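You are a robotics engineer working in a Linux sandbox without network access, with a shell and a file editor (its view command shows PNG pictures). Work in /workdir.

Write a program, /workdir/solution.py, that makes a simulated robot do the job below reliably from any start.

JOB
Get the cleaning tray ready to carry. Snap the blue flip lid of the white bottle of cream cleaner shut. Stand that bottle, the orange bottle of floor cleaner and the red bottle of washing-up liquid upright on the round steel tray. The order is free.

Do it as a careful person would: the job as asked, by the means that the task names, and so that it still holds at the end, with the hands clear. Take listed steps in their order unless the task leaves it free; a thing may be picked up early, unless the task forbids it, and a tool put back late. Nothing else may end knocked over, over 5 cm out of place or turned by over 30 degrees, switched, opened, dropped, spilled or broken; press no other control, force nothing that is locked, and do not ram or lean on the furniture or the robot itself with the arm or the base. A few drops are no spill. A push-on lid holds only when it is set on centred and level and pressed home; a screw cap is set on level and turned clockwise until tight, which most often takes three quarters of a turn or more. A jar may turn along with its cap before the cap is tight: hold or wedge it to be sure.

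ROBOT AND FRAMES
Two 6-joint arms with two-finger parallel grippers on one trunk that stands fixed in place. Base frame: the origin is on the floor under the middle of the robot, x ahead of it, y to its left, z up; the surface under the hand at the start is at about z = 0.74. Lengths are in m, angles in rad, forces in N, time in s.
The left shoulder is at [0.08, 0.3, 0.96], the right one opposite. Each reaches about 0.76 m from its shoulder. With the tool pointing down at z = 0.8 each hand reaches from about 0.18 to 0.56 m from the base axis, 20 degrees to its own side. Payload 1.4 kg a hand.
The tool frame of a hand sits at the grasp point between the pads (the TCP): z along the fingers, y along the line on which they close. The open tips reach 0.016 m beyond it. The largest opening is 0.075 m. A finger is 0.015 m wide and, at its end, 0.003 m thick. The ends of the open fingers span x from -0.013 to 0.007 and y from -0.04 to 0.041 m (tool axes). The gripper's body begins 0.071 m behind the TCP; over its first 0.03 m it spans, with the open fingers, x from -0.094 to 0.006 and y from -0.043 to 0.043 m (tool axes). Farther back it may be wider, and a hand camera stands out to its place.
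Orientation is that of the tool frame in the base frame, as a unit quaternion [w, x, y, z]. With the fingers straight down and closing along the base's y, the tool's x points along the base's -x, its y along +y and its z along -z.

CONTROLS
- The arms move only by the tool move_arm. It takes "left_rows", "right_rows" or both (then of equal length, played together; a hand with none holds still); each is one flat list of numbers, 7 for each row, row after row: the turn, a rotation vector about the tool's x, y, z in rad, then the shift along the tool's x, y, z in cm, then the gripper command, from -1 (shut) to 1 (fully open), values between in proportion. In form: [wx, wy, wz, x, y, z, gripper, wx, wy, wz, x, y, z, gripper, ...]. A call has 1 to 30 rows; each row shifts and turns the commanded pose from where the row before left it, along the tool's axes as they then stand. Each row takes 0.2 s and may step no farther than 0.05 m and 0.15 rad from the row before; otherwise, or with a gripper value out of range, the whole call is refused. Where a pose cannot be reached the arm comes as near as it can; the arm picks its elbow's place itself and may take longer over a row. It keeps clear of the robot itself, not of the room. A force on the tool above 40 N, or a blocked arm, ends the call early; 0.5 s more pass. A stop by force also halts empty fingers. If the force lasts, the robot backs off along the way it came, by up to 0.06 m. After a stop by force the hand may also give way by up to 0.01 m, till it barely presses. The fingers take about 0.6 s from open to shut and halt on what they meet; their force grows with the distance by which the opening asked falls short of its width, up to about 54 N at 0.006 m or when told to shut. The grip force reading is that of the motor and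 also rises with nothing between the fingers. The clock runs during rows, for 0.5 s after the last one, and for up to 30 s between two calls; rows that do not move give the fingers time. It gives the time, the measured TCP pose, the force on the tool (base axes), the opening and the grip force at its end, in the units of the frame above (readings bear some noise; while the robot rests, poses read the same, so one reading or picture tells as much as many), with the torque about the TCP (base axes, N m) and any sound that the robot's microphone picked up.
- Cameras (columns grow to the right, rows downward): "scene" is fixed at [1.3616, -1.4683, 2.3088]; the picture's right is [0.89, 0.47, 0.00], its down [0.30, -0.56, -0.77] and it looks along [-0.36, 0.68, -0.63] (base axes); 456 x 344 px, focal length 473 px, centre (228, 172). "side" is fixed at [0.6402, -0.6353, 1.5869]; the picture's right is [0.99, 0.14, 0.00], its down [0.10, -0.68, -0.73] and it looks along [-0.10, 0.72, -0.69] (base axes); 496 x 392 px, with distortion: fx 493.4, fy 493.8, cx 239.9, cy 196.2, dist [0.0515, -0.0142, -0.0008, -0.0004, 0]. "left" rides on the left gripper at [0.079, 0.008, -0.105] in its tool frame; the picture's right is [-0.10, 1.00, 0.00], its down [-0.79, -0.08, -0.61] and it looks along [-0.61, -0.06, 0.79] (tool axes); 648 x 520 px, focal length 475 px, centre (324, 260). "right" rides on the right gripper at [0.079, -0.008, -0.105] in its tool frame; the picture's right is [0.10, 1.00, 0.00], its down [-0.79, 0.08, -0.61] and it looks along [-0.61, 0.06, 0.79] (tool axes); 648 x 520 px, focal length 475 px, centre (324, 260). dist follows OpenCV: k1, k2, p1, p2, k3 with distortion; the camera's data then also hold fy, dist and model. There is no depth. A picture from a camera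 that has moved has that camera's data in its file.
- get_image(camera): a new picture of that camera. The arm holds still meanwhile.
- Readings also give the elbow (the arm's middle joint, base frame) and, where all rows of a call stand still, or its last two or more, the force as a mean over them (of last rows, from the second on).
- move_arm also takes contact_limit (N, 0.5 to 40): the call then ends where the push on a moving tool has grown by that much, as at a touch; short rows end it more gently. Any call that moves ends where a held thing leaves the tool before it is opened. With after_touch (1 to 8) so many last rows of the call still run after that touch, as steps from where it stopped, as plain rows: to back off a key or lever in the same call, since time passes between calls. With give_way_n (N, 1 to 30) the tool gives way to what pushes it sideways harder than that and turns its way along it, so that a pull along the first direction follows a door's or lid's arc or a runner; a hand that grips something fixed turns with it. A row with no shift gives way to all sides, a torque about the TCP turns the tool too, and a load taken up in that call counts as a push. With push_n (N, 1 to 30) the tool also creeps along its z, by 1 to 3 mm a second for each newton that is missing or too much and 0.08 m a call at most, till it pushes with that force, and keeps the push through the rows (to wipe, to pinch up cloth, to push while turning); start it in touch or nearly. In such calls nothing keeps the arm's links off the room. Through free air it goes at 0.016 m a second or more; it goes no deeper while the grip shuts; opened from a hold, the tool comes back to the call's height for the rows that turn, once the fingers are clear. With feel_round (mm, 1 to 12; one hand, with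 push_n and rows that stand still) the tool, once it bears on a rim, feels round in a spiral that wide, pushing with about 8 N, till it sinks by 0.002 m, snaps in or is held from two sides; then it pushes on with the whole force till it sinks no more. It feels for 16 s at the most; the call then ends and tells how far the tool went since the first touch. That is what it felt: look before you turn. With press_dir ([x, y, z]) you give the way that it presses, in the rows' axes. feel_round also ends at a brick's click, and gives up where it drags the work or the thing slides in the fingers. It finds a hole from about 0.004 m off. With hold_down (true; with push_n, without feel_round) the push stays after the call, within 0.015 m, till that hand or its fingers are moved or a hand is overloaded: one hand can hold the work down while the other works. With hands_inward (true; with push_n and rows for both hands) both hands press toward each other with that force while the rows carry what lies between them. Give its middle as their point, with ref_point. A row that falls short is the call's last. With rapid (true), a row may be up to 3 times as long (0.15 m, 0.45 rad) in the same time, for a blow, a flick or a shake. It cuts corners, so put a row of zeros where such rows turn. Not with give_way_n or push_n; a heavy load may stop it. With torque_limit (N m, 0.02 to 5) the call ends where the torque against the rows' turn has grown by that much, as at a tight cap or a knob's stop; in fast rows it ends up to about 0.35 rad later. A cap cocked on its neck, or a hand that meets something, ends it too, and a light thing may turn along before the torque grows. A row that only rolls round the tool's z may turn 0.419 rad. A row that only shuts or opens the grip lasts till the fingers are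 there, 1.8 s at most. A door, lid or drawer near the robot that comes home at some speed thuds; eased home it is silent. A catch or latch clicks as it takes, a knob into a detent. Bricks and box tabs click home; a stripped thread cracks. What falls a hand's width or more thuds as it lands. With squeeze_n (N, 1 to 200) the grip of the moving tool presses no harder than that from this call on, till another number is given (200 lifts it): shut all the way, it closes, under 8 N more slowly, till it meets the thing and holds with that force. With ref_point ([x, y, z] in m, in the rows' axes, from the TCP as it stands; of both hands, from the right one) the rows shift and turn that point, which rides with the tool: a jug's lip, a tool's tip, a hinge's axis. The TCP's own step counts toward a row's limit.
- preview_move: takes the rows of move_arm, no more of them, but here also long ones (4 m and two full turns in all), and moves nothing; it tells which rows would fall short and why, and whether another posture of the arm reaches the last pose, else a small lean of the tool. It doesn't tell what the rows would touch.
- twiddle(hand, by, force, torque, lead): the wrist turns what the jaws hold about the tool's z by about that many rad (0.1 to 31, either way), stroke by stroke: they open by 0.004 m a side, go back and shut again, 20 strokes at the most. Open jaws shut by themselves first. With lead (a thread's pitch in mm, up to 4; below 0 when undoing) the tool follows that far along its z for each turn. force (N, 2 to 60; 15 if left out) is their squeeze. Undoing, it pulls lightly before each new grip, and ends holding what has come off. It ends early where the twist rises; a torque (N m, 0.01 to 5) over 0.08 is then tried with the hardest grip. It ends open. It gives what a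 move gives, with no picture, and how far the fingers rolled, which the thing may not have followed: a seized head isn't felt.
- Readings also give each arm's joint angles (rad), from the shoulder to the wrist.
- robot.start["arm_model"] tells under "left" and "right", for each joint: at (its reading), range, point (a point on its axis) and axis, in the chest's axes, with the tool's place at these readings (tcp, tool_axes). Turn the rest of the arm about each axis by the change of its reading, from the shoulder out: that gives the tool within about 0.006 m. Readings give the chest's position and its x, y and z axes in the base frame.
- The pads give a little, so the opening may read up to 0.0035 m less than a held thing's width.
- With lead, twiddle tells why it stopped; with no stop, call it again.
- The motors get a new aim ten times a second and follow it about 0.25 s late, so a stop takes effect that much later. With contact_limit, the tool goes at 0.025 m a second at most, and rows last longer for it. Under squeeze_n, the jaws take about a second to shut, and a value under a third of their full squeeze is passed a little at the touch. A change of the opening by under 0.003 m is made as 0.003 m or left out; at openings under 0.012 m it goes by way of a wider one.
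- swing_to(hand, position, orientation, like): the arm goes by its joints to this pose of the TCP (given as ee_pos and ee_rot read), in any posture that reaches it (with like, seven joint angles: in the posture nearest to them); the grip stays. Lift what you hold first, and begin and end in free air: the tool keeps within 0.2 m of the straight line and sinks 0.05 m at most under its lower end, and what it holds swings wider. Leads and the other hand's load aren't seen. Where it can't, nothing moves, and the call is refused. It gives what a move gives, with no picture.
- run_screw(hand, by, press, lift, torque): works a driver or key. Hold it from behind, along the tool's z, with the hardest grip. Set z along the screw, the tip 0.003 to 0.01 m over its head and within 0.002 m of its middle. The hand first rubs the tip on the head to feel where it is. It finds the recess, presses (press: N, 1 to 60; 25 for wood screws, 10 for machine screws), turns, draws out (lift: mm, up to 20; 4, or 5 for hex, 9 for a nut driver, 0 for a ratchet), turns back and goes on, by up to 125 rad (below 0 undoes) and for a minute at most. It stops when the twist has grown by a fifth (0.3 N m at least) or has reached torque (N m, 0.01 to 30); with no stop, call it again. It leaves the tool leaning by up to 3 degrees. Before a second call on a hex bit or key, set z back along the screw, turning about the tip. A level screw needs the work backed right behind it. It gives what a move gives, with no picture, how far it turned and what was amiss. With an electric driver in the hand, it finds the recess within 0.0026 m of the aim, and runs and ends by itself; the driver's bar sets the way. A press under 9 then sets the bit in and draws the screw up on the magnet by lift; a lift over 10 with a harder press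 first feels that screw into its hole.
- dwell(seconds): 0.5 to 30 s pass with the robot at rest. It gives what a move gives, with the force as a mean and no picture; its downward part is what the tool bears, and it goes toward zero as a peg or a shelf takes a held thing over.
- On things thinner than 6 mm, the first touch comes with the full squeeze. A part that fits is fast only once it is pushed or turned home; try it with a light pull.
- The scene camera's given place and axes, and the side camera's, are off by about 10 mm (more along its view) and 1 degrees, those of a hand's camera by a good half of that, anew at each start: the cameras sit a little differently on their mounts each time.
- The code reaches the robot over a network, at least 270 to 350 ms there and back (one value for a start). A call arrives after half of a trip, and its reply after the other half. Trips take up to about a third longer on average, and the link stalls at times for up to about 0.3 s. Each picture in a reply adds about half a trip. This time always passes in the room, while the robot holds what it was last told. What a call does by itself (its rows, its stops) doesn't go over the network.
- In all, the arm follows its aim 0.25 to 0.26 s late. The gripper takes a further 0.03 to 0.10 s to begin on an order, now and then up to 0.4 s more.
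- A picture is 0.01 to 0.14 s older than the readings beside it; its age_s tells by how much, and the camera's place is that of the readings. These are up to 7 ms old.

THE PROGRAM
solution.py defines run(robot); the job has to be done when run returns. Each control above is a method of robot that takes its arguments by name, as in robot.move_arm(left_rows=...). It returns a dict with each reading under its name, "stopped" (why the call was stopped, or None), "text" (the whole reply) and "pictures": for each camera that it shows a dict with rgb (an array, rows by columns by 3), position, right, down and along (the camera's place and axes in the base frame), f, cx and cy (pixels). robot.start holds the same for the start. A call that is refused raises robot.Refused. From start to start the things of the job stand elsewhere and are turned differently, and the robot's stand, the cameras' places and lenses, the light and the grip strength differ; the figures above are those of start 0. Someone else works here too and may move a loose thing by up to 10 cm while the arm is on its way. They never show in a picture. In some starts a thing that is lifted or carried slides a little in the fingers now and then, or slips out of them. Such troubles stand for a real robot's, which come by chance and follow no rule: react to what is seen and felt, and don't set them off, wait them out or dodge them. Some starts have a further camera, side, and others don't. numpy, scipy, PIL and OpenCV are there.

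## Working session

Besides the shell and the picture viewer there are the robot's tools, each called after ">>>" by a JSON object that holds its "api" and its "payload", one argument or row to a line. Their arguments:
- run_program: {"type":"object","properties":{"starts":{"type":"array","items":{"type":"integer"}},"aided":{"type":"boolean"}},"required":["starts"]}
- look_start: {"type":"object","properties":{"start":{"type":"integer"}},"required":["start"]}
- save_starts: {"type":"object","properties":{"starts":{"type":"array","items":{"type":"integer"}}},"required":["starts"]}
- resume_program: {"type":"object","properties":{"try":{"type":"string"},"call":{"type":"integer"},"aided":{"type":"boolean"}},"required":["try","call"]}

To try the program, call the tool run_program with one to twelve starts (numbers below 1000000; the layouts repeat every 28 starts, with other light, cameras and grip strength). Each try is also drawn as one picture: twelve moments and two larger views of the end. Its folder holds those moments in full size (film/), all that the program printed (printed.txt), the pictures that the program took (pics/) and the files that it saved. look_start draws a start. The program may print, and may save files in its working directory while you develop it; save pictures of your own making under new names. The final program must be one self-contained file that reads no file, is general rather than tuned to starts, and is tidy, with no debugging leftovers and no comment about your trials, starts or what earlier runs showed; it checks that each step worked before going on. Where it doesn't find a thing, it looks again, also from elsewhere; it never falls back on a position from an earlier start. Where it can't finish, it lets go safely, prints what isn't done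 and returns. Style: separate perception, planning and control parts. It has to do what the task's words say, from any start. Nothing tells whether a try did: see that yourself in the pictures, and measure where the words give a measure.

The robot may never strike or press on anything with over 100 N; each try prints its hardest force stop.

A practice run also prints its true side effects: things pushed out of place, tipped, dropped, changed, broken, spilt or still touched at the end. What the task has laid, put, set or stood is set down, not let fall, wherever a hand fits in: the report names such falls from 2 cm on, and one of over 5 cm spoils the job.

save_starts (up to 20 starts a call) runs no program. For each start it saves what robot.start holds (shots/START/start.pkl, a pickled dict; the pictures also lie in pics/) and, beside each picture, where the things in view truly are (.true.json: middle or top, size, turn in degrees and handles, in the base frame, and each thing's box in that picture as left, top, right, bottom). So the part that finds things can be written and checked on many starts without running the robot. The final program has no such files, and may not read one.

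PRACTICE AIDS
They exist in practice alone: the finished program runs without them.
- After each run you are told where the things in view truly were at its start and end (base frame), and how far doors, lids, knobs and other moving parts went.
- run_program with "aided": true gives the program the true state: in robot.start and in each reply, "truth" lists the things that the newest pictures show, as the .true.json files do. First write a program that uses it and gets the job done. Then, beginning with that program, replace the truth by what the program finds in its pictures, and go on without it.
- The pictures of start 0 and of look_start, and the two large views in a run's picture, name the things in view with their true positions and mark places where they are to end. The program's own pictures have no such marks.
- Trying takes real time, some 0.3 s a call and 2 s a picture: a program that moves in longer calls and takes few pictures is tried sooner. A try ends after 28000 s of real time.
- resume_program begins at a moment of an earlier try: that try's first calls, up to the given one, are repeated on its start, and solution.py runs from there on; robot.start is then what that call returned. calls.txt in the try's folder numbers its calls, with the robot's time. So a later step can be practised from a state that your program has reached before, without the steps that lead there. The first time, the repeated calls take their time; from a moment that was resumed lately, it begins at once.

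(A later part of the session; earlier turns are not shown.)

```bash
cd /workdir && cat src/a_geometry.py src/b_shapes.py src/c_vision.py
```

```text
"""Snaps the cream cleaner's lid shut and stands the three bottles on the tray.

Perception fits outline models of the bottles and the tray to the pictures of all cameras, together with the errors
of the cameras and the hands. Planning chooses hands, grips, places on the tray and ways through the air. Control
moves the soft arms. The job looks, does the next thing that is left to do, and looks again.
"""
import copy
import itertools
from dataclasses import dataclass, replace

import cv2
import numpy as np
from scipy.linalg import block_diag
from scipy.optimize import least_squares
from scipy.spatial.transform import Rotation

# ======================================================================================
# Geometry and kinematics
# ======================================================================================

UP = np.array([0.0, 0.0, 1.0])
TABLE = 0.74
HANDS = ("left", "right")
SIDE = {"left": 1, "right": -1}
OTHER = {"left": "right", "right": "left"}
BASE = {hand: np.array([0.06, 0.3 * SIDE[hand], 0.96]) for hand in HANDS}

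UPPER_ARM, FOREARM, FOREARM_KINK = 0.264, np.hypot(0.245, 0.06), np.arctan2(0.06, 0.245)
SHOULDER_OFFSET, WRIST_LINK, TCP_ALONG, TCP_ACROSS = 0.02, 0.074, 0.1663, 0.044
JOINT_LOW = np.array([-2.5, -1.535, 0.30, -1.535, -1.53, -1.92])
JOINT_HIGH = np.array([2.5, 2.059, 3.054, 1.535, 1.53, 1.92])
STRAIGHTEST_ELBOW = 0.55   # a straighter one adds next to no reach, and leaves the hand's height unsteady
STIFFNESS = np.array([80.0, 80.0, 80.0, 10.0, 10.0, 10.0])   # N m per rad
FULL_GAP, TIP_REACH = 0.075, 0.016


def turn(vector):
    return cv2.Rodrigues(np.asarray(vector, float))[0]


def turn_of(matrix):
    return Rotation.from_matrix(matrix).as_rotvec()


def wrap(angle, period=2 * np.pi):
    return (angle + period / 2) % period - period / 2


def length(vectors):
    return np.sqrt(np.einsum("...i,...i", vectors, vectors))


def dot(a, b):
    return (a * b).sum(-1)


def ramp(value, zero_at, one_at):
    return np.clip((value - zero_at) / (one_at - zero_at), 0, 1)


def heading(azimuth):
    return np.stack([np.cos(azimuth), np.sin(azimuth), np.zeros_like(azimuth)], -1)


def azimuth_of(vector):
    return np.arctan2(vector[..., 1], vector[..., 0])


def mix(a, b, angle):
    """The unit vector a turned by the angle toward the unit vector b."""
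    return a * np.cos(angle)[..., None] + b * np.sin(angle)[..., None]


@dataclass(frozen=True)
class Pose:
    """A frame, or an array of frames. The cream cleaner's also tells how far its lid is open."""
    origin: np.ndarray
    axes: np.ndarray
    lid: float = 0.0

    @classmethod
    def standing(cls, foot, yaw=0.0, lid=0.0):
        x = heading(yaw)
        return cls(np.asarray(foot, float), np.stack([x, np.cross(UP, x), UP + 0 * x], -1), lid)

    @classmethod
    def of_stance(cls, stance):
        """A stance is x, y, z, azimuth and downward pitch of a tool that closes on a level line."""
        z, y = mix(heading(stance[..., 3]), -UP, stance[..., 4]), heading(stance[..., 3] + np.pi / 2)
        return cls(stance[..., :3], np.stack([np.cross(y, z), y, z], -1))

    @property
    def stance(self):
        azimuth = azimuth_of(self.axes[:, 1]) - np.pi / 2
        return np.r_[self.origin, wrap(azimuth), np.arctan2(-self.axes[2, 2], self.axes[:, 2] @ heading(azimuth))]

    @property
    def yaw(self):
        return azimuth_of(self.axes[..., 0])

    @property
    def tilt(self):
        return np.arccos(np.clip(self.axes[2, 2], -1, 1))

    def place(self, points):
        points = np.asarray(points)
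        return (self.origin[..., None, :] if points.ndim > 1 else self.origin) + points @ np.swapaxes(self.axes, -1, -2)

    def inverse(self):
        return Pose(-self.origin @ self.axes, self.axes.T)

    def __matmul__(self, other):
        return Pose(self.place(other.origin), self.axes @ other.axes, other.lid)


def forward(base, q):
    """The tool's pose, and a point on and the direction of each joint's axis."""
    q = np.moveaxis(np.asarray(q, float), -1, 0)
    out, across = heading(q[0]), heading(q[0] + np.pi / 2)
    upper = np.pi / 2 - q[1]
    shoulder = base + SHOULDER_OFFSET * out
    elbow = shoulder + UPPER_ARM * mix(out, UP, upper)
    wrist = elbow + FOREARM * mix(out, UP, upper - q[2] + FOREARM_KINK)
    link = mix(out, UP, upper - q[2] - q[3])
    under = np.cross(across, link)
    hub = wrist + WRIST_LINK * link
    z = mix(link, across, q[4])
    x = mix(under, np.cross(z, under), q[5])
    tool = Pose(hub + TCP_ALONG * z + TCP_ACROSS * x, np.stack([x, np.cross(z, x), z], -1))
    return (tool, np.stack([base + 0 * out, shoulder, elbow, wrist, hub, hub], -2),
            np.stack([UP + 0 * out, across, across, across, -under, z], -2))


def inverse(base, tool):
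    """Joint angles for a tool pose, and how much farther the arm could reach (m, below 0 where it falls short)."""
    x, z = tool.axes[..., 0], tool.axes[..., 2]
    hub = tool.origin - TCP_ALONG * z - TCP_ACROSS * x - base
    azimuth = azimuth_of(hub)
    out, across = heading(azimuth), heading(azimuth + np.pi / 2)
    rise = np.arctan2(z[..., 2], dot(z, out))
    link = mix(out, UP, rise)
    wrist = hub - WRIST_LINK * link
    far, high = dot(wrist, out) - SHOULDER_OFFSET, wrist[..., 2]
    cosine = (far ** 2 + high ** 2 - UPPER_ARM ** 2 - FOREARM ** 2) / (2 * UPPER_ARM * FOREARM)
    bend = np.arccos(np.clip(cosine, -1, np.cos(STRAIGHTEST_ELBOW - FOREARM_KINK)))
    upper = np.arctan2(high, far) + np.arctan2(FOREARM * np.sin(bend), UPPER_ARM + FOREARM * np.cos(bend))
    under = np.cross(across, link)
    joints = np.stack([azimuth, np.pi / 2 - upper, FOREARM_KINK + bend, wrap(upper - bend - FOREARM_KINK - rise),
                       np.arcsin(np.clip(dot(z, across), -1, 1)),
                       np.arctan2(dot(x, np.cross(z, under)), dot(x, under))], -1)
    return joints, UPPER_ARM + FOREARM - np.hypot(far, high)


def lead_for(base, joints, force, at=(0.0, 0.0, 0.0)):
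    """How far the soft joints must be commanded ahead to exert the force at a point of the tool."""
    tool, points, directions = forward(base, joints)
    return dot(directions, np.cross(tool.place(at)[..., None, :] - points, force)) / STIFFNESS


# ======================================================================================
# Shapes
# ======================================================================================

AROUND = np.linspace(0, 2 * np.pi, 32, endpoint=False)


def ring(height, half_length, half_width, squareness=2.0):
    """Points of a level superellipse."""
    c, s = np.cos(AROUND), np.sin(AROUND)
    radius = (np.abs(c) ** squareness + np.abs(s) ** squareness) ** (-1 / squareness)
    return np.stack([half_length * radius * c, half_width * radius * s, height + 0 * c], 1)


def loft(sections):
    """Convex pieces between successive rings, given in mm as (height, half length, half width)."""
    rings = [ring(z / 1000, a / 1000, b / 1000, *rest) for z, a, b, *rest in sections]
    return [np.vstack(pair) for pair in zip(rings, rings[1:])]


def box(xs, ys, zs):
    return np.array(list(itertools.product(xs, ys, zs)), float)


@dataclass(frozen=True)
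class Bottle:
    title: str
    paint: str
    body: tuple          # sections from the foot up
    cap_paint: str
    cap: tuple
    weight: float        # N
    grip_height: float   # of the TCP over the foot
    grip_width: float

    @property
    def hallmark(self):
        return self.cap_paint if self.paint == "white" else self.paint

    @property
    def half_length(self):
        return self.body[1][1] / 1000

    @property
    def half_width(self):
        return self.body[1][2] / 1000


BOTTLES = {
    "white": Bottle("cream cleaner", "white",
                    ((0, 36, 19.5, 2.7), (5, 40, 23, 2.7), (148, 40, 23, 2.7), (157, 36, 20.5, 2.6),
                     (185, 18, 18), (191.5, 17.5, 17.5)),
                    "blue", ((191.5, 19.8, 19.8), (205.3, 19.8, 19.8)),
                    weight=6.3, grip_height=0.203, grip_width=0.041),
    "orange": Bottle("floor cleaner", "orange",
                     ((0, 45, 26.5, 2.7), (5.5, 49.7, 31, 2.7), (158, 49.7, 31, 2.7), (168, 47, 28.5, 2.7),
                      (218.5, 17.6, 17.6), (228.5, 17.6, 17.6)),
                     "orange", ((228.5, 19.9, 19.9), (251.3, 19.4, 19.4)),
                     weight=10.5, grip_height=0.241, grip_width=0.039),
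    "red": Bottle("washing-up liquid", "red",
                  ((0, 34, 20.3, 2.6), (5.5, 38.7, 24.7, 2.6), (49, 38.7, 24.7, 2.6), (77, 34, 21.2, 2.6),
                   (103, 38.7, 24.7, 2.6), (130, 38.7, 24.7, 2.6), (141, 34.4, 22.2, 2.4), (195.4, 11.6, 11.6)),
                  "white", ((195.4, 15.1, 15.1), (210.8, 15.1, 15.1), (210.9, 10.3, 10.3), (225, 8.8, 8.8)),
                  weight=5.4, grip_height=0.206, grip_width=0.030),
}
THINGS = (*BOTTLES, "tray")

LID_PIVOT = np.array([0.0, 0.02, 0.207])   # in the white bottle's frame; the hinge runs along x
LID_TOP = 0.2157
LID_AJAR, LID_NEARLY_SHUT, LID_CATCH = np.radians([110, 15, 5])
LID_PIECES = [*loft(((206.5, 19.7, 19.7), (215.7, 19.2, 19.2))),
              box((-0.0065, 0.0065), (-0.023, -0.015), (0.208, 0.21))]

TRAY_RADIUS, TRAY_HEIGHT, FLOOR_RADIUS, FLOOR_HEIGHT = 0.15, 0.044, 0.098, 0.004
TRAY_RINGS = ring(TRAY_HEIGHT, TRAY_RADIUS, TRAY_RADIUS), ring(FLOOR_HEIGHT, FLOOR_RADIUS, FLOOR_RADIUS)

SHELF_CORNER = np.array([0.16, 0.433, 0.857])   # of the trunk that carries the arms

FINGER_SECTIONS = ((16, -5.4, 2.5), (-11, -26, 7.3), (-60, -56, 27.5))   # mm: z, top x, thickness
FINGER_UNDERSIDE = 0.007
HAND_CAMERA = np.array([0.079, 0.0, -0.108])
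FINGER_SPHERES = 16   # so many of a hand's spheres cover its fingers
PALM = box((-0.094, 0.007), (-0.06, 0.06), (-0.085, -0.058))


def lid_pieces(angle):
    return [LID_PIVOT + (piece - LID_PIVOT) @ turn([-angle, 0, 0]).T for piece in LID_PIECES]


def finger_pieces(gap):
    """Tip and root of both fingers in the tool frame."""
    pieces = []
    for side in (-1, 1):
        cuts = [box((FINGER_UNDERSIDE, top / 1000), side * (gap / 2 + np.array([0, thick / 1000])), [z / 1000])
                for z, top, thick in FINGER_SECTIONS]
        pieces += [np.vstack(pair) for pair in zip(cuts, cuts[1:])]
    return pieces


def tool_spheres(gap):
    """Spheres (x, y, z, radius in the tool frame) that cover the hand. The fingers come first."""
    spheres = []
    for x, y, z, radius in ((0.0, 0.0, 0.009, 0.007), (-0.002, 0.0, -0.008, 0.009), (-0.017, 0.001, -0.012, 0.011),
                            (-0.007, 0.006, -0.028, 0.013), (-0.035, 0.005, -0.03, 0.014),
                            (-0.009, 0.012, -0.05, 0.017), (-0.042, 0.012, -0.05, 0.02), (-0.076, 0.012, -0.053, 0.02)):
        spheres += [(x, side * (gap / 2 + y), z, radius) for side in (-1, 1)]
    spheres += [(x, y, -0.075, 0.022) for x in (-0.013, -0.075) for y in (-0.032, 0, 0.032)]
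    spheres += [(-TCP_ACROSS, 0, z, 0.038) for z in (-0.1, -0.135, -0.17)]
    spheres += [(0.005, 0, -0.105, 0.016), (0.03, 0, -0.105, 0.018), (0.055, 0, -0.105, 0.018), (*HAND_CAMERA, 0.028)]
    return np.array(spheres)


def arm_spheres(base, joints, gap):
    """Centres and radii of spheres that cover a hand and its arm."""
    tool, points, _ = forward(base, joints)
    hand = tool_spheres(gap)
    shoulder, elbow, wrist, hub = (points[..., k, None, :] for k in (1, 2, 3, 4))
    links = [start + np.linspace(0, 1, count + 1)[1:, None] * (end - start)
             for start, end, count in ((shoulder, elbow, 6), (elbow, wrist, 6), (wrist, hub, 2))]
    return np.concatenate([tool.place(hand[:, :3]), *links], -2), np.r_[hand[:, 3], [0.045] * 12, [0.04] * 2]


# ======================================================================================
# Perception: pictures and outlines
# ======================================================================================

PAINTS = ("white", "orange", "red", "blue", "dark", "steel")
DIRECTIONS = 8
CHANCE = 0.2   # the evidence that an outline point finds at a wrong place
MOUNT_SPREAD = np.r_[[0.005] * 3, [0.009] * 3]


def paint_likeness(rgb):
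    """For colours in 0..1, how well each fits each paint (last axis, in the order of PAINTS)."""
    hsv = cv2.cvtColor(np.ascontiguousarray(rgb, np.float32), cv2.COLOR_RGB2HSV)
    hue, saturation, value = wrap(hsv[..., 0] - 90, 360) + 90, hsv[..., 1], hsv[..., 2]
    lit = ramp(value, 0.05, 0.15)
    return np.stack([ramp(saturation, 0.5, 0.3) * ramp(value, 0.15, 0.3),
                     ramp(hue, 8, 15) * ramp(hue, 55, 45) * ramp(saturation, 0.3, 0.55) * lit,
                     ramp(hue, -25, -15) * ramp(hue, 20, 12) * ramp(saturation, 0.3, 0.55) * lit,
                     ramp(hue, 185, 200) * ramp(hue, 270, 250) * ramp(saturation, 0.15, 0.35) * ramp(value, 0.02, 0.08),
                     ramp(value, 0.8, 0.55) * ramp(saturation, 0.6, 0.4),
                     np.ones_like(value)], -1).astype(np.float32)


@dataclass(frozen=True)
class ArmState:
    joints: np.ndarray
    gap: float


class View:
    """A picture with the place and the axes (right, down, along) of its camera."""

    def __init__(self, camera, picture, arms):
        self.camera, self.arms = camera, arms
        self.focal, self.centre = float(picture["f"]), np.array([picture["cx"], picture["cy"]], float) - 0.5
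        rgb = np.asarray(picture["rgb"])[..., :3].astype(np.float32) / 255
        self.size = np.array(rgb.shape[1::-1])
        self.filled = np.ones(rgb.shape[:2], np.uint8)
        if picture.get("dist") is not None:
            rgb = self._straighten(rgb, picture)
        self.rgb = cv2.GaussianBlur(rgb, (0, 0), 0.6)
        axes = np.array([picture["right"], picture["down"], picture["along"]], float).T
        self.told_position = np.array(picture["position"], float)
        self.told_axes = Rotation.from_matrix(axes).as_matrix()
        self.position, self.axes = self.told_position, self.told_axes
        self.usable = self.filled
        self.slack = np.zeros(7)   # this picture's own shift and turn of the hand, and swelling of outlines
        self.reduced = {}

    def _straighten(self, rgb, picture):
        ideal = np.array([[self.focal, 0, self.centre[0]], [0, self.focal, self.centre[1]], [0, 0, 1]])
        real = ideal.copy()
        real[1, 1] = picture.get("fy", self.focal)
        maps = cv2.initUndistortRectifyMap(real, np.array(picture["dist"], float), None, ideal,
                                           tuple(int(n) for n in self.size), cv2.CV_32FC1)
        self.filled = cv2.remap(self.filled, *maps, cv2.INTER_NEAREST)
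        return cv2.remap(rgb, *maps, cv2.INTER_CUBIC, borderMode=cv2.BORDER_REPLICATE).clip(0, 1)

    def depth(self, points):
        return (points - self.position) @ self.axes[:, 2]

    def project(self, points):
        local = (points - self.position) @ self.axes
        return self.centre + self.focal * local[..., :2] / np.maximum(local[..., 2:], 0.01)

    def may_show(self, point, radius):
        local = (point - self.position) @ self.axes
        half = np.maximum(self.centre, self.size - self.centre) / self.focal
        return local[2] > 0 and bool(np.all(np.abs(local[:2]) - half * local[2] < radius * np.hypot(1, half)))

    def shows(self, pixels):
        column, row = np.moveaxis(np.rint(np.clip(pixels, 0, self.size - 1)).astype(int), -1, 0)
        inside = (column > 2) & (row > 2) & (column < self.size[0] - 3) & (row < self.size[1] - 3)
        return inside & (self.usable[row, column] > 0)

    def sample(self, pixels):
        return cv2.remap(self.rgb, pixels.astype(np.float32), None, cv2.INTER_LINEAR, borderMode=cv2.BORDER_REPLICATE)

    def shrink_for(self, depth, grain):
        """The factor that makes a pixel about as large as the grain (m) at that depth."""
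        return min((1, 2, 3, 4, 6, 8), key=lambda k: abs(np.log(k * max(depth, 0.1) / (grain * self.focal))))

    def layers(self, shrink):
        """Edge strength for each direction and likeness to each paint, in a smaller picture."""
        if shrink not in self.reduced:
            rgb = cv2.resize(self.rgb, None, fx=1 / shrink, fy=1 / shrink, interpolation=cv2.INTER_AREA)
            dx, dy = (cv2.Sobel(rgb, cv2.CV_32F, *order, scale=1 / 8) for order in ((1, 0), (0, 1)))
            angles = np.arange(DIRECTIONS) * np.pi / DIRECTIONS
            slope = np.stack([length(dx * np.cos(a) + dy * np.sin(a)) for a in angles], -1).astype(np.float32)
            steepest = slope.max(-1, keepdims=True)
            noise = 0.006 + 0.02 * rgb.mean(-1, keepdims=True)
            edges = (slope / (steepest + 1e-6)) ** 8 * steepest ** 2 / (steepest ** 2 + noise ** 2)
            self.reduced[shrink] = edges, paint_likeness(rgb)
        return self.reduced[shrink]

    def evidence(self, pixels, normals, paints, shrink):
        """For outline points, 0..1: is there an edge of that direction with that paint inside it?"""
        edges, likeness = self.layers(shrink)
        limit = np.array(edges.shape[1::-1]) - 1

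        def cell(offset):
            index = np.rint(np.clip((pixels + 0.5) / shrink - 0.5 + offset * normals, 0, limit)).astype(np.intp)
            return index[..., 1], index[..., 0]

        direction = np.rint(azimuth_of(normals) * DIRECTIONS / np.pi).astype(np.intp) % DIRECTIONS
        return edges[(*cell(0), direction)] * likeness[(*cell(-1.6), paints)]


@dataclass
class Outline:
    """Points on the visible outline of a thing, with the outward normals in the picture."""
    points: np.ndarray
    pixels: np.ndarray
    normals: np.ndarray
    paints: np.ndarray
    on_lid: np.ndarray

    def __len__(self):
        return len(self.points)

    def __getitem__(self, chosen):
        return Outline(*(column[chosen] for column in vars(self).values()))

    @staticmethod
    def join(outlines):
        return Outline(*map(np.concatenate, zip(*(vars(outline).values() for outline in outlines))))


class Polygon:
    """The picture of a convex piece."""

    def __init__(self, view, points):
        pixels = view.project(points)
        order = cv2.convexHull(pixels.astype(np.float32), returnPoints=False)[:, 0]
        self.points, self.corners = points[order], pixels[order]
        sides = np.roll(self.corners, -1, 0) - self.corners
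        self.lengths = length(sides) + 1e-9
        self.normals = sides[:, ::-1] * [1, -1] / self.lengths[:, None]

    def distance(self, pixels):
        return (pixels @ self.normals.T - dot(self.corners, self.normals)).max(1)

    def outline(self, view, spacing, paint, on_lid=False):
        ends = np.cumsum(self.lengths)
        count = int(np.clip(ends[-1] / spacing, 4, 400))
        along = (np.arange(count) + 0.5) * ends[-1] / count
        side = np.searchsorted(ends, along)
        share = ((ends[side] - along) / self.lengths[side])[:, None]
        points = share * self.points[side] + (1 - share) * np.roll(self.points, -1, 0)[side]
        return Outline(points, view.project(points), self.normals[side],
                       np.full(count, PAINTS.index(paint)), np.full(count, on_lid))


BODY_PIECES = {name: loft(bottle.body) for name, bottle in BOTTLES.items()}
CAP_PIECES = {name: loft(bottle.cap) for name, bottle in BOTTLES.items()}
MIDDLE = {name: UP * (0.12 if name in BOTTLES else 0.02) for name in THINGS}


def clear_of(polygons, pixels, margin):
    clear = np.ones(len(pixels), bool)
    for polygon in polygons:
        clear &= polygon.distance(pixels) > margin
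    return clear


def figure(view, name, pose, spacing):
    """The polygons that a thing covers, and its outline with a point about every so many metres."""
    step = max(2.0, spacing * view.focal / max(view.depth(pose.place(MIDDLE[name])), 0.25))
    if name == "tray":
        return [], Outline.join([Polygon(view, pose.place(circle)).outline(view, 1.5 * step, "steel")
                                 for circle in TRAY_RINGS])
    bottle = BOTTLES[name]
    lid = lid_pieces(pose.lid) if name == "white" else []
    body, cap, lid = ([Polygon(view, pose.place(piece)) for piece in pieces]
                      for pieces in (BODY_PIECES[name], CAP_PIECES[name], lid))
    top = cap + lid
    lower = Outline.join([polygon.outline(view, step, bottle.paint) for polygon in body])
    upper = Outline.join([polygon.outline(view, step / 2, bottle.cap_paint, polygon in lid) for polygon in top])
    lower = lower[clear_of(body, lower.pixels + 0.1 * lower.normals, 0) & clear_of(top, lower.pixels, 1)]
    alike = top + body if bottle.cap_paint == bottle.paint else top
    upper = upper[clear_of(alike, upper.pixels + 0.1 * upper.normals, 0)]
    return body + top, Outline.join([lower, upper])


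def behind_tray_wall(view, tray, points):
    rim = tray.origin[2] + TRAY_HEIGHT
    share = (rim - points[:, 2]) / np.maximum(view.position[2] - points[:, 2], 1e-3)
    crossing = points + share[:, None] * (view.position - points)
    inside, crosses_inside = (length((p - tray.origin)[:, :2]) < TRAY_RADIUS for p in (points, crossing))
    return (points[:, 2] < rim - 0.002) & (inside != crosses_inside)


def outlines(view, poses, spacing=0.006):
    """The outline of each thing in the picture, less what the other things or the robot hide."""
    figures = {name: figure(view, name, pose, spacing) for name, pose in poses.items()
               if view.may_show(pose.place(MIDDLE[name]), 0.16)}
    found = {}
    for name, (_, outline) in figures.items():
        outline = outline[view.shows(outline.pixels) & (view.depth(outline.points) > 0.05)]
        away = length(((outline.points if name == "tray" else poses[name].origin) - view.position)[..., :2])
        seen = np.ones(len(outline), bool)
        if "tray" in poses:
            seen &= ~behind_tray_wall(view, poses["tray"], outline.points)
        for other, (polygons, _) in figures.items():
            if other != name:
                in_front = away < length((poses[other].origin - view.position)[:2])
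                seen &= in_front | clear_of(polygons, outline.pixels, 2.5)
        if seen.sum() >= 8:
            found[name] = outline[seen]
    return found


def find_edges(view, outline, reach, sheen=0.0):
    """For each outline point, how far out the picture's edge lies (px) and how clear it is (0..1).
    A glossy rim may hide the paint over the width of its sheen (px)."""
    step = max(0.5, reach / 8)
    depth, deeper = (int(np.ceil(max(2.0, width) / step)) for width in (0, sheen))
    offsets = np.arange(-int(reach / step) - deeper, int(reach / step) + depth + 1) * step
    line = outline.pixels[:, None] + offsets[:, None] * outline.normals[:, None]
    tangents = outline.normals[:, None, ::-1] * [-1, 1]
    before, middle, after = (view.sample(line + shift * tangents) for shift in (-1.2, 0, 1.2))
    colour = (before + middle + after) / 3
    slope, skew = length(np.gradient(colour, step, axis=1)), length(after - before) / 2.4
    likeness = np.take_along_axis(paint_likeness(colour), outline.paints[:, None, None], 2)[..., 0]
    noise = 0.006 + 0.02 * colour.mean(-1)
    painted = np.maximum(np.roll(likeness, depth, 1), 0.85 * np.roll(likeness, deeper, 1))
    clear = slope ** 2 / (slope ** 2 + noise ** 2 + 4 * skew ** 2) * painted
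    clear *= (slope >= np.roll(slope, 1, 1)) & (slope > np.roll(slope, -1, 1)) & (np.abs(offsets) <= reach)
    contrast = 1 + np.roll(likeness, depth, 1) - np.roll(likeness, -depth, 1)
    best = np.argmax(clear * contrast * np.sqrt(slope) * np.exp(-(offsets / reach) ** 2), 1).clip(1, len(offsets) - 2)
    rows = np.arange(len(best))
    low, peak, high = (slope[rows, best + k] for k in (-1, 0, 1))
    fraction = np.clip((high - low) / np.maximum(2 * (2 * peak - low - high), 1e-9), -0.5, 0.5)
    return offsets[best] + fraction * step, clear[rows, best]


def best_shift(view, outline, span, grain=0.003):
    """The shift within the span (px) that lays an outline best on the picture.
    Gives the offsets along its normals, how sure that is (0..1), and the shift's step (px)."""
    depth = np.median(view.depth(outline.points))
    shrink = max(view.shrink_for(depth, grain), view.shrink_for(view.focal, span / 20))
    steps = shrink * np.arange(-np.ceil(span / shrink), np.ceil(span / shrink) + 1)
    shifts = np.stack(np.meshgrid(steps, steps), -1).reshape(-1, 2)
    sparse = outline[::len(outline) // 200 + 1]
    pixels = sparse.pixels + shifts[:, None]
    evidence = view.evidence(pixels, sparse.normals, sparse.paints, shrink)
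    score = ((evidence - CHANCE) * view.shows(pixels)).mean(1) - 0.04 * (length(shifts) / span) ** 2
    return outline.normals @ shifts[score.argmax()], ramp(score.max(), 0.05, 0.25), shrink


def scan_table(views, name, guesses, low, high, tolerance):
    """Slides each guessed pose over a patch of the table. Gives the pose that fits best."""
    step, tile = 0.006, 25
    xs, ys = (np.arange(low[k], high[k] + step, step) for k in (0, 1))
    places = np.stack([*np.meshgrid(xs, ys, indexing="ij"), np.zeros((len(xs), len(ys)))], -1)
    scores = np.zeros((len(views), len(guesses), len(xs), len(ys)), np.float32)
    for (v, view), i, j in itertools.product(enumerate(views), range(0, len(xs), tile), range(0, len(ys), tile)):
        patch = places[i:i + tile, j:j + tile]
        centre = patch.mean((0, 1))
        middle = centre + guesses[0].place(MIDDLE[name])
        if not view.may_show(middle, 0.15):
            continue
        shrink = view.shrink_for(view.depth(middle), step)
        if name in BOTTLES and not paint_near(view, middle, BOTTLES[name].hallmark, shrink):
            continue
        for g, guess in enumerate(guesses):
            outline = figure(view, name, replace(guess, origin=guess.origin + centre), 0.013)[1]
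            pixels = view.project(outline.points + (patch - centre)[:, :, None])
            evidence = view.evidence(pixels, outline.normals, outline.paints, shrink)
            scores[v, g, i:i + tile, j:j + tile] = ((evidence - CHANCE) * view.shows(pixels)).mean(-1)
    reach = int(round(tolerance / step))
    disc = cv2.getStructuringElement(cv2.MORPH_ELLIPSE, (2 * reach + 1,) * 2)
    total = np.array([[cv2.dilate(layer, disc) for layer in layers] for layers in scores]).sum(0)
    total += 0.1 * scores.sum(0)
    g, i, j = np.unravel_index(total.argmax(), total.shape)
    return replace(guesses[g], origin=guesses[g].origin + places[i, j])


def paint_near(view, point, paint, shrink):
    likeness = view.layers(shrink)[1][..., PAINTS.index(paint)]
    radius = 0.22 * view.focal / max(view.depth(point), 0.1)
    (left, top), (right, bottom) = ((view.project(point) + [[-radius], [radius]]) / shrink).clip(0, 1e4).astype(int)
    return np.count_nonzero(likeness[top:bottom, left:right] > 0.5) > 5


def finger_outlines(view, gap):
    """The outline of the front part of each finger, for a view whose camera is given in the tool frame."""
    pieces = finger_pieces(gap)
    for finger in (pieces[:2], pieces[2:]):
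        polygons = [Polygon(view, piece) for piece in finger]
        outline = Outline.join([polygon.outline(view, 4, "dark") for polygon in polygons])
        yield outline[view.shows(outline.pixels) & (outline.points[:, 2] > -0.025)
                      & clear_of(polygons, outline.pixels + outline.normals, 0)]


def find_mount(views):
    """How far a hand's camera sits off its told mount (shift and turn, tool axes), from its open fingers."""
    view = copy.copy(views[0])
    view.rgb = np.max([other.rgb for other in views], 0)   # the dark fingers stay, all else turns bright
    view.reduced = {}
    state = view.arms[view.camera]
    told = forward(BASE[view.camera], state.joints)[0].inverse() @ Pose(view.told_position, view.told_axes)

    def aim(error):
        view.position, view.axes = told.origin + error[:3], turn(error[3:]) @ told.axes
        return view

    def misfit(error):
        moved = dot(aim(error).project(outline.points) - outline.pixels, outline.normals)
        return np.r_[0.3 * weights * np.arcsinh(moved - offsets), error / MOUNT_SPREAD]

    error = np.zeros(6)
    for reach in (60, 25, 8, 5, 3):
        fingers = list(finger_outlines(aim(error), state.gap))
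        outline = Outline.join(fingers)
        if reach > 10:
            offsets, weights = np.concatenate([best_shift(view, finger, reach, 0.0005)[0] for finger in fingers]), 0.5
        else:
            offsets, weights = find_edges(view, outline, reach)
        error = least_squares(misfit, error, x_scale=MOUNT_SPREAD).x
    return error if np.mean(weights * (np.abs(offsets) < 1.5)) > 0.4 else None
```

```bash
cd /workdir && cat src/d_belief.py src/f_control.py
```

```text
# ======================================================================================
# Perception: where things are
# ======================================================================================

def about(point):
    """Takes a shift and a turn about the point to the same motion told about the origin."""
    change = np.eye(6)
    change[:3, 3:] = np.cross(point, np.eye(3)).T
    return change


def around(pose, radius):
    return pose.origin - radius, pose.origin + radius


def spread(shift, rise, tilt, yaw, lid=0.0):
    """Standard deviations of a pose (m and degrees)."""
    return np.r_[shift, shift, rise, np.radians([tilt, tilt, yaw, lid])] + 1e-5


ROUGHLY_FOUND = spread(0.025, 0.002, 0.3, 25, 3)
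JUST_FOUND = spread(0.01, 0.003, 0.3, 12, 3)
DRIFT = spread(0.001, 0, 0, 1, 1)
SET_DOWN = spread(0.005, 0.002, 2, 4, 2)
DROPPED = spread(0.015, 0.003, 2, 12, 2)
IN_HAND = spread(0.008, 0.008, 2.5, 4, 2)
LID_MOVED = spread(0.002, 0.001, 1, 2, 10)
UPRIGHT, FALLEN = 0.06, 1.2   # tilts
STRAY = 0.35   # how far a lost thing may have got

# A hand's error: lasting offsets of its joints, its sag and its tool; then a shift and a turn that change with posture.
POSTURE_SPREAD = np.r_[[0.004] * 3, [0.012] * 3]
HAND_SPREAD = np.r_[[0.025] * 6, 0.04, [0.003] * 3, POSTURE_SPREAD]
HAND_BENT = np.r_[np.zeros(10), POSTURE_SPREAD]


class Belief:
    """The things' poses and the errors of cameras and hands, kept by an iterated Kalman filter."""

    CAMERA_SPREAD = np.r_[[0.008] * 3, [0.011] * 3]
    HAND_SLACK = np.r_[[0.002] * 3, [0.007] * 3, 0.3]
    CAMERA_SLACK = np.r_[[0.0002] * 3, [0.0002] * 3, 0.3]
    SURE, CONVINCING, CREDIBLE = 0.55, 0.42, 0.32   # shares of an outline that lie on edges of the pictures

    def __init__(self, fixed_cameras):
        spreads = {**dict.fromkeys(fixed_cameras, self.CAMERA_SPREAD), **dict.fromkeys(HANDS, HAND_SPREAD),
                   **dict.fromkeys(THINGS, JUST_FOUND)}
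        ends = np.cumsum([len(values) for values in spreads.values()])
        self.block = {key: slice(end - len(spreads[key]), end) for key, end in zip(spreads, ends)}
        self.covariance = np.diag(np.concatenate(list(spreads.values())) ** 2)
        self.errors = np.zeros(ends[-1])
        self.mounts = {hand: np.zeros(6) for hand in HANDS}
        self.poses, self.lost, self.postures = {}, frozenset(), dict.fromkeys(HANDS, 0.0)
        self.support, self.sight = {}, {}
        self.unsettled = {}   # things that were seen to have moved: in how many more pictures they are sought anew

    def copy(self):
        twin = copy.copy(self)
        twin.covariance, twin.errors, twin.poses = self.covariance.copy(), self.errors.copy(), dict(self.poses)
        return twin

    def put(self, name, pose, deviations):
        block = self.block[name]
        self.poses[name], self.lost = pose, self.lost - {name}
        self.covariance[block] = self.covariance[:, block] = 0
        self.covariance[block, block] = np.diag(deviations ** 2)

    def loosen(self, name, deviations):
        self.covariance[self.block[name], self.block[name]] += np.diag(deviations ** 2)

    # -- cameras and hands

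    def _hand_error(self, view):
        """The told tool pose, its believed shift and turn, and how these depend on the hand's unknowns."""
        tool, points, directions = forward(BASE[view.camera], view.arms[view.camera].joints)
        model = np.zeros((6, len(HAND_SPREAD)))
        model[:3, :6], model[3:, :6] = 0.2 * np.cross(directions, tool.origin - points).T, directions.T
        model[3:, 6] = directions[1] * (length((points[3] - points[0])[:2]) - 0.2)   # sag with the reach
        model[:3, 7:10] = model[:3, 10:13] = model[3:, 13:] = tool.axes
        return tool, 0.06 * model[:, 6] + model @ self.errors[self.block[view.camera]] + view.slack[:6], model

    def _take_postures(self, arms):
        """Lets the changing part of each hand's error fade, the more the farther its arm has moved."""
        for hand, state in arms.items():
            kept = np.exp(-0.7 * length(state.joints - self.postures[hand]))
            part = slice(self.block[hand].stop - len(POSTURE_SPREAD), self.block[hand].stop)
            self.errors[part] *= kept
            self.covariance[part] *= kept
            self.covariance[:, part] *= kept
            self.loosen(hand, np.sqrt(1 - kept ** 2) * HAND_BENT)
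        self.postures = {hand: state.joints for hand, state in arms.items()}

    def tool_pose(self, view):
        """Where the hand that took a picture really was."""
        told, error, _ = self._hand_error(view)
        return Pose(told.origin + error[:3], turn(error[3:]) @ told.axes)

    def aim(self, view):
        """Sets a view's camera to its believed pose. Gives how that moves with its errors and with its slack."""
        if view.camera in HANDS:
            (tool, error, model), mount = self._hand_error(view), self.mounts[view.camera]
            pivot, turned = tool.origin, turn(tool.axes @ mount[3:]) @ view.told_axes
            offset = view.told_position + tool.axes @ mount[:3] - pivot
        else:
            pivot, offset, turned = view.told_position, np.zeros(3), view.told_axes
            error, model = self.errors[self.block[view.camera]] + view.slack[:6], np.eye(6)
        view.position, view.axes = pivot + error[:3] + turn(error[3:]) @ offset, turn(error[3:]) @ turned
        return about(pivot) @ model, about(pivot)

    def mask_robot(self, view):
        self.aim(view)
        covered = np.zeros_like(view.filled)
        for hand, state in view.arms.items():
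            if hand == view.camera:
                for piece in finger_pieces(state.gap) + [PALM]:
                    corners = np.rint(Polygon(view, self.tool_pose(view).place(piece)).corners).astype(np.int32)
                    cv2.fillConvexPoly(covered, corners, 1)
                    cv2.polylines(covered, [corners], True, 1, 13)
                continue
            centres, radii = arm_spheres(BASE[hand], state.joints, state.gap)
            for pixel, depth, radius in zip(view.project(centres), view.depth(centres), radii):
                if depth > 0.08:
                    size = int((radius + 0.004) * view.focal / depth)
                    cv2.circle(covered, tuple(int(n) for n in pixel), size, 1, -1)
        view.usable = view.filled & (1 - covered)

    # -- fitting

    def _slack_spread(self, view):
        return self.HAND_SLACK if view.camera in HANDS else self.CAMERA_SLACK

    def _slopes(self, view, name, outline, own, size):
        """How far (px) each outline point moves outward per unit of each unknown."""
        local = (outline.points - view.position) @ view.axes
        pull = np.c_[outline.normals, -dot(outline.normals, local[:, :2]) / local[:, 2]]
        pull = pull * (view.focal / local[:, 2:]) @ view.axes.T
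        wrench = np.c_[pull, np.cross(outline.points, pull)]
        pose, (by_error, by_slack) = self.poses[name], self.aim(view)
        on_hinge = np.cross(outline.points - pose.place(LID_PIVOT), pull) @ -pose.axes[:, 0]
        slopes = np.zeros((len(outline), size))
        slopes[:, self.block[name]] = np.c_[wrench @ about(pose.origin), on_hinge * outline.on_lid]
        slopes[:, self.block[view.camera]] = -wrench @ by_error
        slopes[:, own] = np.c_[-wrench @ by_slack, np.full(len(outline), name != "tray")]
        return slopes

    def _move(self, views, step):
        self.errors += step[:len(self.errors)]
        for name, pose in self.poses.items():
            change = step[self.block[name]]
            self.poses[name] = Pose(pose.origin + change[:3], turn(change[3:6]) @ pose.axes,
                                    max(0.0, pose.lid + change[6]))
        for view, slack in zip(views, step[len(self.errors):].reshape(-1, 7)):
            view.slack = view.slack + slack
            self.aim(view)

    def _measure(self, view, stage, own, covariance):
        """For each thing in a view: slopes, offsets to the picture, weights, and the offsets' grain (px)."""
        seen = outlines(view, {name: pose for name, pose in self.poses.items() if name not in self.lost})
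        slopes = {name: self._slopes(view, name, outline, own, len(covariance)) for name, outline in seen.items()}
        doubt = {name: np.sqrt(dot(rows @ covariance, rows).max()) for name, rows in slopes.items()}
        for name, outline in seen.items():
            if stage is None:
                offsets, weights, shrink = best_shift(view, outline, np.clip(3 * doubt[name], 4, 60))
                weights, grain = 0.2 * weights, shrink
            else:
                scale = view.focal / np.median(view.depth(outline.points))
                reach = stage * max(1.0, scale / 900)
                offsets, weights = find_edges(view, outline, reach, 0.004 * scale)
                offsets = offsets - view.slack[6] * (name != "tray")
                grain = np.hypot(max(0.5, reach / 4), 0.0004 * scale)
            yield (name, view.camera), slopes[name], offsets, weights * np.ones(len(outline)), grain

    def fit(self, views, slides=2):
        """Takes in new pictures: first slides whole outlines into place, then snaps them to ever nearer edges."""
        size = len(self.errors)
        for view in views:
            view.slack = np.zeros(7)
            self.mask_robot(view)
        covariance = block_diag(self.covariance, *(np.diag(self._slack_spread(view) ** 2) for view in views))
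        prior, moved = np.linalg.inv(covariance), np.zeros(len(covariance))
        for stage in [None] * slides + [6, 6, 4, 4, 3, 2.5]:
            found = [item for k, view in enumerate(views)
                     for item in self._measure(view, stage, slice(size + 7 * k, size + 7 * k + 7), covariance)]
            if not found:
                break
            slopes, offsets, weights = (np.concatenate([item[k] for item in found]) for k in (1, 2, 3))
            grain = np.concatenate([np.full(len(item[2]), item[4]) for item in found])
            step = np.zeros(len(prior))
            for leniency in (4, 2, 1, 1):
                trust = 0.2 * weights / (grain ** 2 + ((offsets - slopes @ step) / leniency) ** 2)
                information = prior + slopes.T @ (slopes * trust[:, None])
                step = np.linalg.solve(information, slopes.T @ (trust * offsets) - prior @ moved)
            moved += step
            self._move(views, step)
            covariance = np.linalg.inv(information)
        self.covariance = covariance[:size, :size]
        self.sight = {key: sum(len(item[2]) for item in found if key in item[0]) for key in self.block}
        self.support = {key: sum(np.sum(weights * (np.abs(offsets - rows @ step) < 2 * grain))
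                                 for keys, rows, offsets, weights, grain in found if key in keys) / max(count, 1)
                        for key, count in self.sight.items()}
        return self

    # -- searching

    def _guesses(self, name, turns, fallen=False):
        """Poses of a thing that stands or lies on the table at the origin, so many for each half turn."""
        lid = self.poses[name].lid if name in self.poses else LID_AJAR * (name == "white")
        if name not in BOTTLES:
            return [Pose.standing(TABLE * UP)]
        angles = np.arange(2 * turns if fallen or lid > LID_NEARLY_SHUT else turns) * np.pi / turns
        if not fallen:
            return [Pose.standing(TABLE * UP, yaw, lid) for yaw in angles]
        return [Pose((TABLE + half) * UP - MIDDLE[name][2] * along, np.stack([x, np.cross(along, x), along], -1), lid)
                for along in heading(angles)
                for half, x in ((BOTTLES[name].half_width, np.cross(UP, along)), (BOTTLES[name].half_length, UP))]

    def _search(self, views, name, guesses, area, tolerance):
        for view in views:
            self.mask_robot(view)
        return scan_table(views, name, guesses, *area, tolerance)

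    def _reconsider(self, views, names, radius, slides):
        """Seeks the named things anew around where they seem to be, and takes the poses that fit better."""
        best = self.copy().fit(views, slides)
        self._prefer(views, slides, best, {
            name: best._search(views, name, best._guesses(name, 9), around(best.poses[name], radius), 0.006)
            for name in names})

    def _prefer(self, views, slides, best, rivals):
        """Takes over those of the rival poses that fit better than the best so far."""
        for name, pose in rivals.items():
            rival = self.copy()
            rival.put(name, pose, JUST_FOUND)
            support = rival.fit(views, slides).support[name]
            if support > max(best.support[name] + 0.03, self.CONVINCING) and rival.sight[name] > 60:
                self.put(name, pose, JUST_FOUND)
                best = rival

    def discover(self, views, area=None):
        """Finds all things standing in an area, or else the lost ones near where they were, standing or fallen."""
        earlier = self.copy()
        areas = (dict.fromkeys(THINGS, area) if area
                 else {name: around(self.poses[name], STRAY) for name in sorted(self.lost)})
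        bottles = [name for name in areas if name in BOTTLES]
        self._take_postures(views[-1].arms)
        fallen = {name: self._search(views, name, self._guesses(name, 18, True), areas[name], 0.012)
                  for name in bottles if not area}
        for name in areas:
            self.put(name, self._search(views, name, self._guesses(name, 3), areas[name], 0.04), ROUGHLY_FOUND)
        self._reconsider(views, bottles, 0.02, 4)
        if fallen:
            self._prefer(views, 4, self.copy().fit(views, 4), fallen)
        self._accept(views, 4, self.copy().fit(views, 4))
        self.poses.update({name: pose for name, pose in earlier.poses.items() if name in self.lost})

    def follow(self, views, held=None):
        """Takes in new pictures. What has left its place is sought in the neighbourhood."""
        earlier = self.copy()
        for name in THINGS:
            self.loosen(name, JUST_FOUND if name in self.unsettled else DRIFT)
        self._take_postures(views[0].arms)
        trial = self.copy().fit(views)
        restless = {name for name, pose in trial.poses.items()
                    if name in self.unsettled or trial.has_moved(name, earlier) or UPRIGHT < pose.tilt < FALLEN}
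        doubtful = (trial.doubtful(THINGS, self.CONVINCING) | restless - self.lost) - {held}
        if doubtful:
            self._reconsider(views, sorted(doubtful), 0.13, 2)
            trial = self.copy().fit(views)
        for key in sorted(trial.doubtful([*HANDS, held] if held else HANDS, self.SURE)):
            rival, looser = self.copy(), 3 * IN_HAND if key == held else 2 * HAND_BENT
            rival.loosen(key, looser)
            if rival.fit(views, 3).support[key] > trial.support[key] + 0.06:
                self.loosen(key, looser)
                trial = rival
        self._accept(views, 2, trial)
        self.unsettled = {**{name: count - 1 for name, count in self.unsettled.items() if count > 1},
                          **{name: 3 for name in THINGS if name != held and self.has_moved(name, earlier)}}

    def _accept(self, views, slides, trial):
        """Takes over a trial fit, less the things that it does not bear out: those count as lost."""
        if trial.doubtful(THINGS, self.CREDIBLE):
            self.lost |= trial.doubtful(THINGS, self.CREDIBLE)
            trial = self.copy().fit(views, slides)
        vars(self).update(vars(trial))

    def has_moved(self, name, earlier):
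        now, then = self.poses[name], earlier.poses[name]
        return (name in self.lost - earlier.lost or length(now.origin - then.origin) > 0.012
                or name in BOTTLES and length(turn_of(now.axes @ then.axes.T)) > 0.25)

    def doubtful(self, keys, least):
        """The things or cameras that should have shown much in the last pictures, but have too little support."""
        return {key for key in keys if self.sight[key] > 40 and self.support[key] < least}


# ======================================================================================
# Control
# ======================================================================================

FULL_SQUEEZE = 200.0


@dataclass(frozen=True)
class Hold:
    name: str
    grip: Pose     # of the bottle, in the tool frame
    pitch: float   # of the tool while the bottle is upright


class Arm:
    """Moves one arm in short swings, commanded ahead by what load and friction take."""

    FRICTION = np.radians([0.22, 0.48, 0.41, 0.45, 0.27, 0.27])
    WIDEST_SWING = 0.4
    STRETCHED, STRETCHED_SWING = 1.1, 0.12   # with its elbow this straight, a quick loaded arm reads a large force

    def __init__(self, robot, hand):
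        self.robot, self.hand, self.base = robot, hand, BASE[hand]
        self.error = Pose(np.zeros(3), np.eye(3))   # from the tool as it is read to the tool as it was seen
        self.bias, self.force, self.force_at = np.zeros(6), np.zeros(3), np.zeros(3)
        self.hold, self.squeeze, self.miss, self.heard_click = None, FULL_SQUEEZE, 0.0, False
        self.read(robot.start)
        self.stance = self.reached = self.pose.stance

    def read(self, reply):
        angles, mirror = reply[f"{self.hand}_joint angles"], -SIDE[self.hand]
        self.joints = np.array([mirror * angles[0], angles[1], angles[3], angles[4],
                                mirror * (np.pi / 2 - angles[5]), mirror * angles[6]])
        self.gap = reply[f"{self.hand}_finger_gap"]
        self.heard_click |= "heard: click" in reply.get("text", "")

    @property
    def has_dropped(self):
        return self.hold is not None and self.gap < 0.012

    @property
    def pose(self):
        return forward(self.base, self.joints)[0] @ self.error

    def seen_at(self, pose):
        self.error = forward(self.base, self.joints)[0].inverse() @ pose

    def _swing(self, command, splits=2):
        tool, q, mirror = forward(self.base, command)[0], command, -SIDE[self.hand]
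        like = np.array([mirror * q[0], q[1], 0, q[2], q[3], np.pi / 2 - mirror * q[4], mirror * q[5]])
        try:
            reply = self.robot.swing_to(hand=self.hand, position=tool.origin.tolist(), like=like.tolist(),
                                        orientation=np.roll(Rotation.from_matrix(tool.axes).as_quat(), 1).tolist())
        except self.robot.Refused as refusal:
            if not splits:
                raise Trouble(f"the {self.hand} arm refused a move: {refusal}") from None
            self._swing((self.joints + command) / 2, splits - 1)
            return self._swing(command, splits - 1)
        self.read(reply)
        if self.hold is None and splits and "left the tool" in str(reply["stopped"]):   # late news of a slip
            return self._swing(command, splits - 1)
        if reply["stopped"] or self.has_dropped:
            self.stance, self.bias = self.pose.stance, np.zeros(6)
            raise Slip() if self.has_dropped else Trouble(f"the {self.hand} arm met with resistance")

    def hop(self, stance, free=True):
        """Swings to a stance. In free air, what it misses by goes into the next command."""
        joints = inverse(self.base, Pose.of_stance(stance) @ self.error.inverse())[0].clip(JOINT_LOW, JOINT_HIGH)
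        widest = self.STRETCHED_SWING if self.hold and self.joints[2] < self.STRETCHED else self.WIDEST_SWING
        start, count = self.joints, int(np.abs(joints - self.joints).max() / widest) + 1
        for aim in np.linspace(start, joints, count + 1)[1:]:
            lead = lead_for(self.base, aim, self.force, self.force_at)
            friction = (self.FRICTION + 0.05 * np.abs(lead)) * np.tanh((aim - self.joints) / 0.003) * free
            ahead = aim + lead + friction
            self._swing((ahead + self.bias).clip(JOINT_LOW, JOINT_HIGH))
        if free:
            bias = self.bias + 0.5 * (joints - self.joints)
            self.bias = bias.clip(JOINT_LOW - ahead, JOINT_HIGH - ahead).clip(-0.08, 0.08)
        self.stance = self.reached = stance
        self.miss = length(forward(self.base, joints)[0].origin - forward(self.base, self.joints)[0].origin)

    def glide(self, stance, step=0.025):
        """Goes straight to a stance."""
        for between in np.linspace(self.stance, stance, int(length((stance - self.stance)[:3]) / step) + 2)[1:]:
            self.hop(between)

    def settle(self, stance):
        self.glide(stance)
        for _ in range(2):
            if self.miss > 0.002:
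                self.hop(stance)

    def load(self, force, at=(0.0, 0.0, 0.0)):
        """Stays in its stance and changes the force that it exerts at a point of the tool, bit by bit."""
        self.force_at = np.asarray(at)
        for self.force in np.linspace(self.force, force, int(np.ceil(length(force - self.force) / 3.01)) + 1)[1:]:
            self.hop(self.stance, free=False)

    def set_fingers(self, gap, squeeze=FULL_SQUEEZE):
        command = 2 * min(gap / FULL_GAP, 1.0) - 1
        limit = {"squeeze_n": squeeze} if squeeze != self.squeeze else {}
        self.read(self.robot.move_arm(**{f"{self.hand}_rows": [0, 0, 0, 0, 0, 0, command] * 2}, **limit))
        self.squeeze = squeeze

    def release(self):
        self.set_fingers(self.gap + OPEN_TO_LEAVE)
        self.hold = None
        self.relax()

    def relax(self):
        """Forgets any load, and takes the place that the hand has come to as its stance."""
        self.bias, self.force, self.force_at = np.zeros(6), np.zeros(3), np.zeros(3)
        self.stance = self.pose.stance
```

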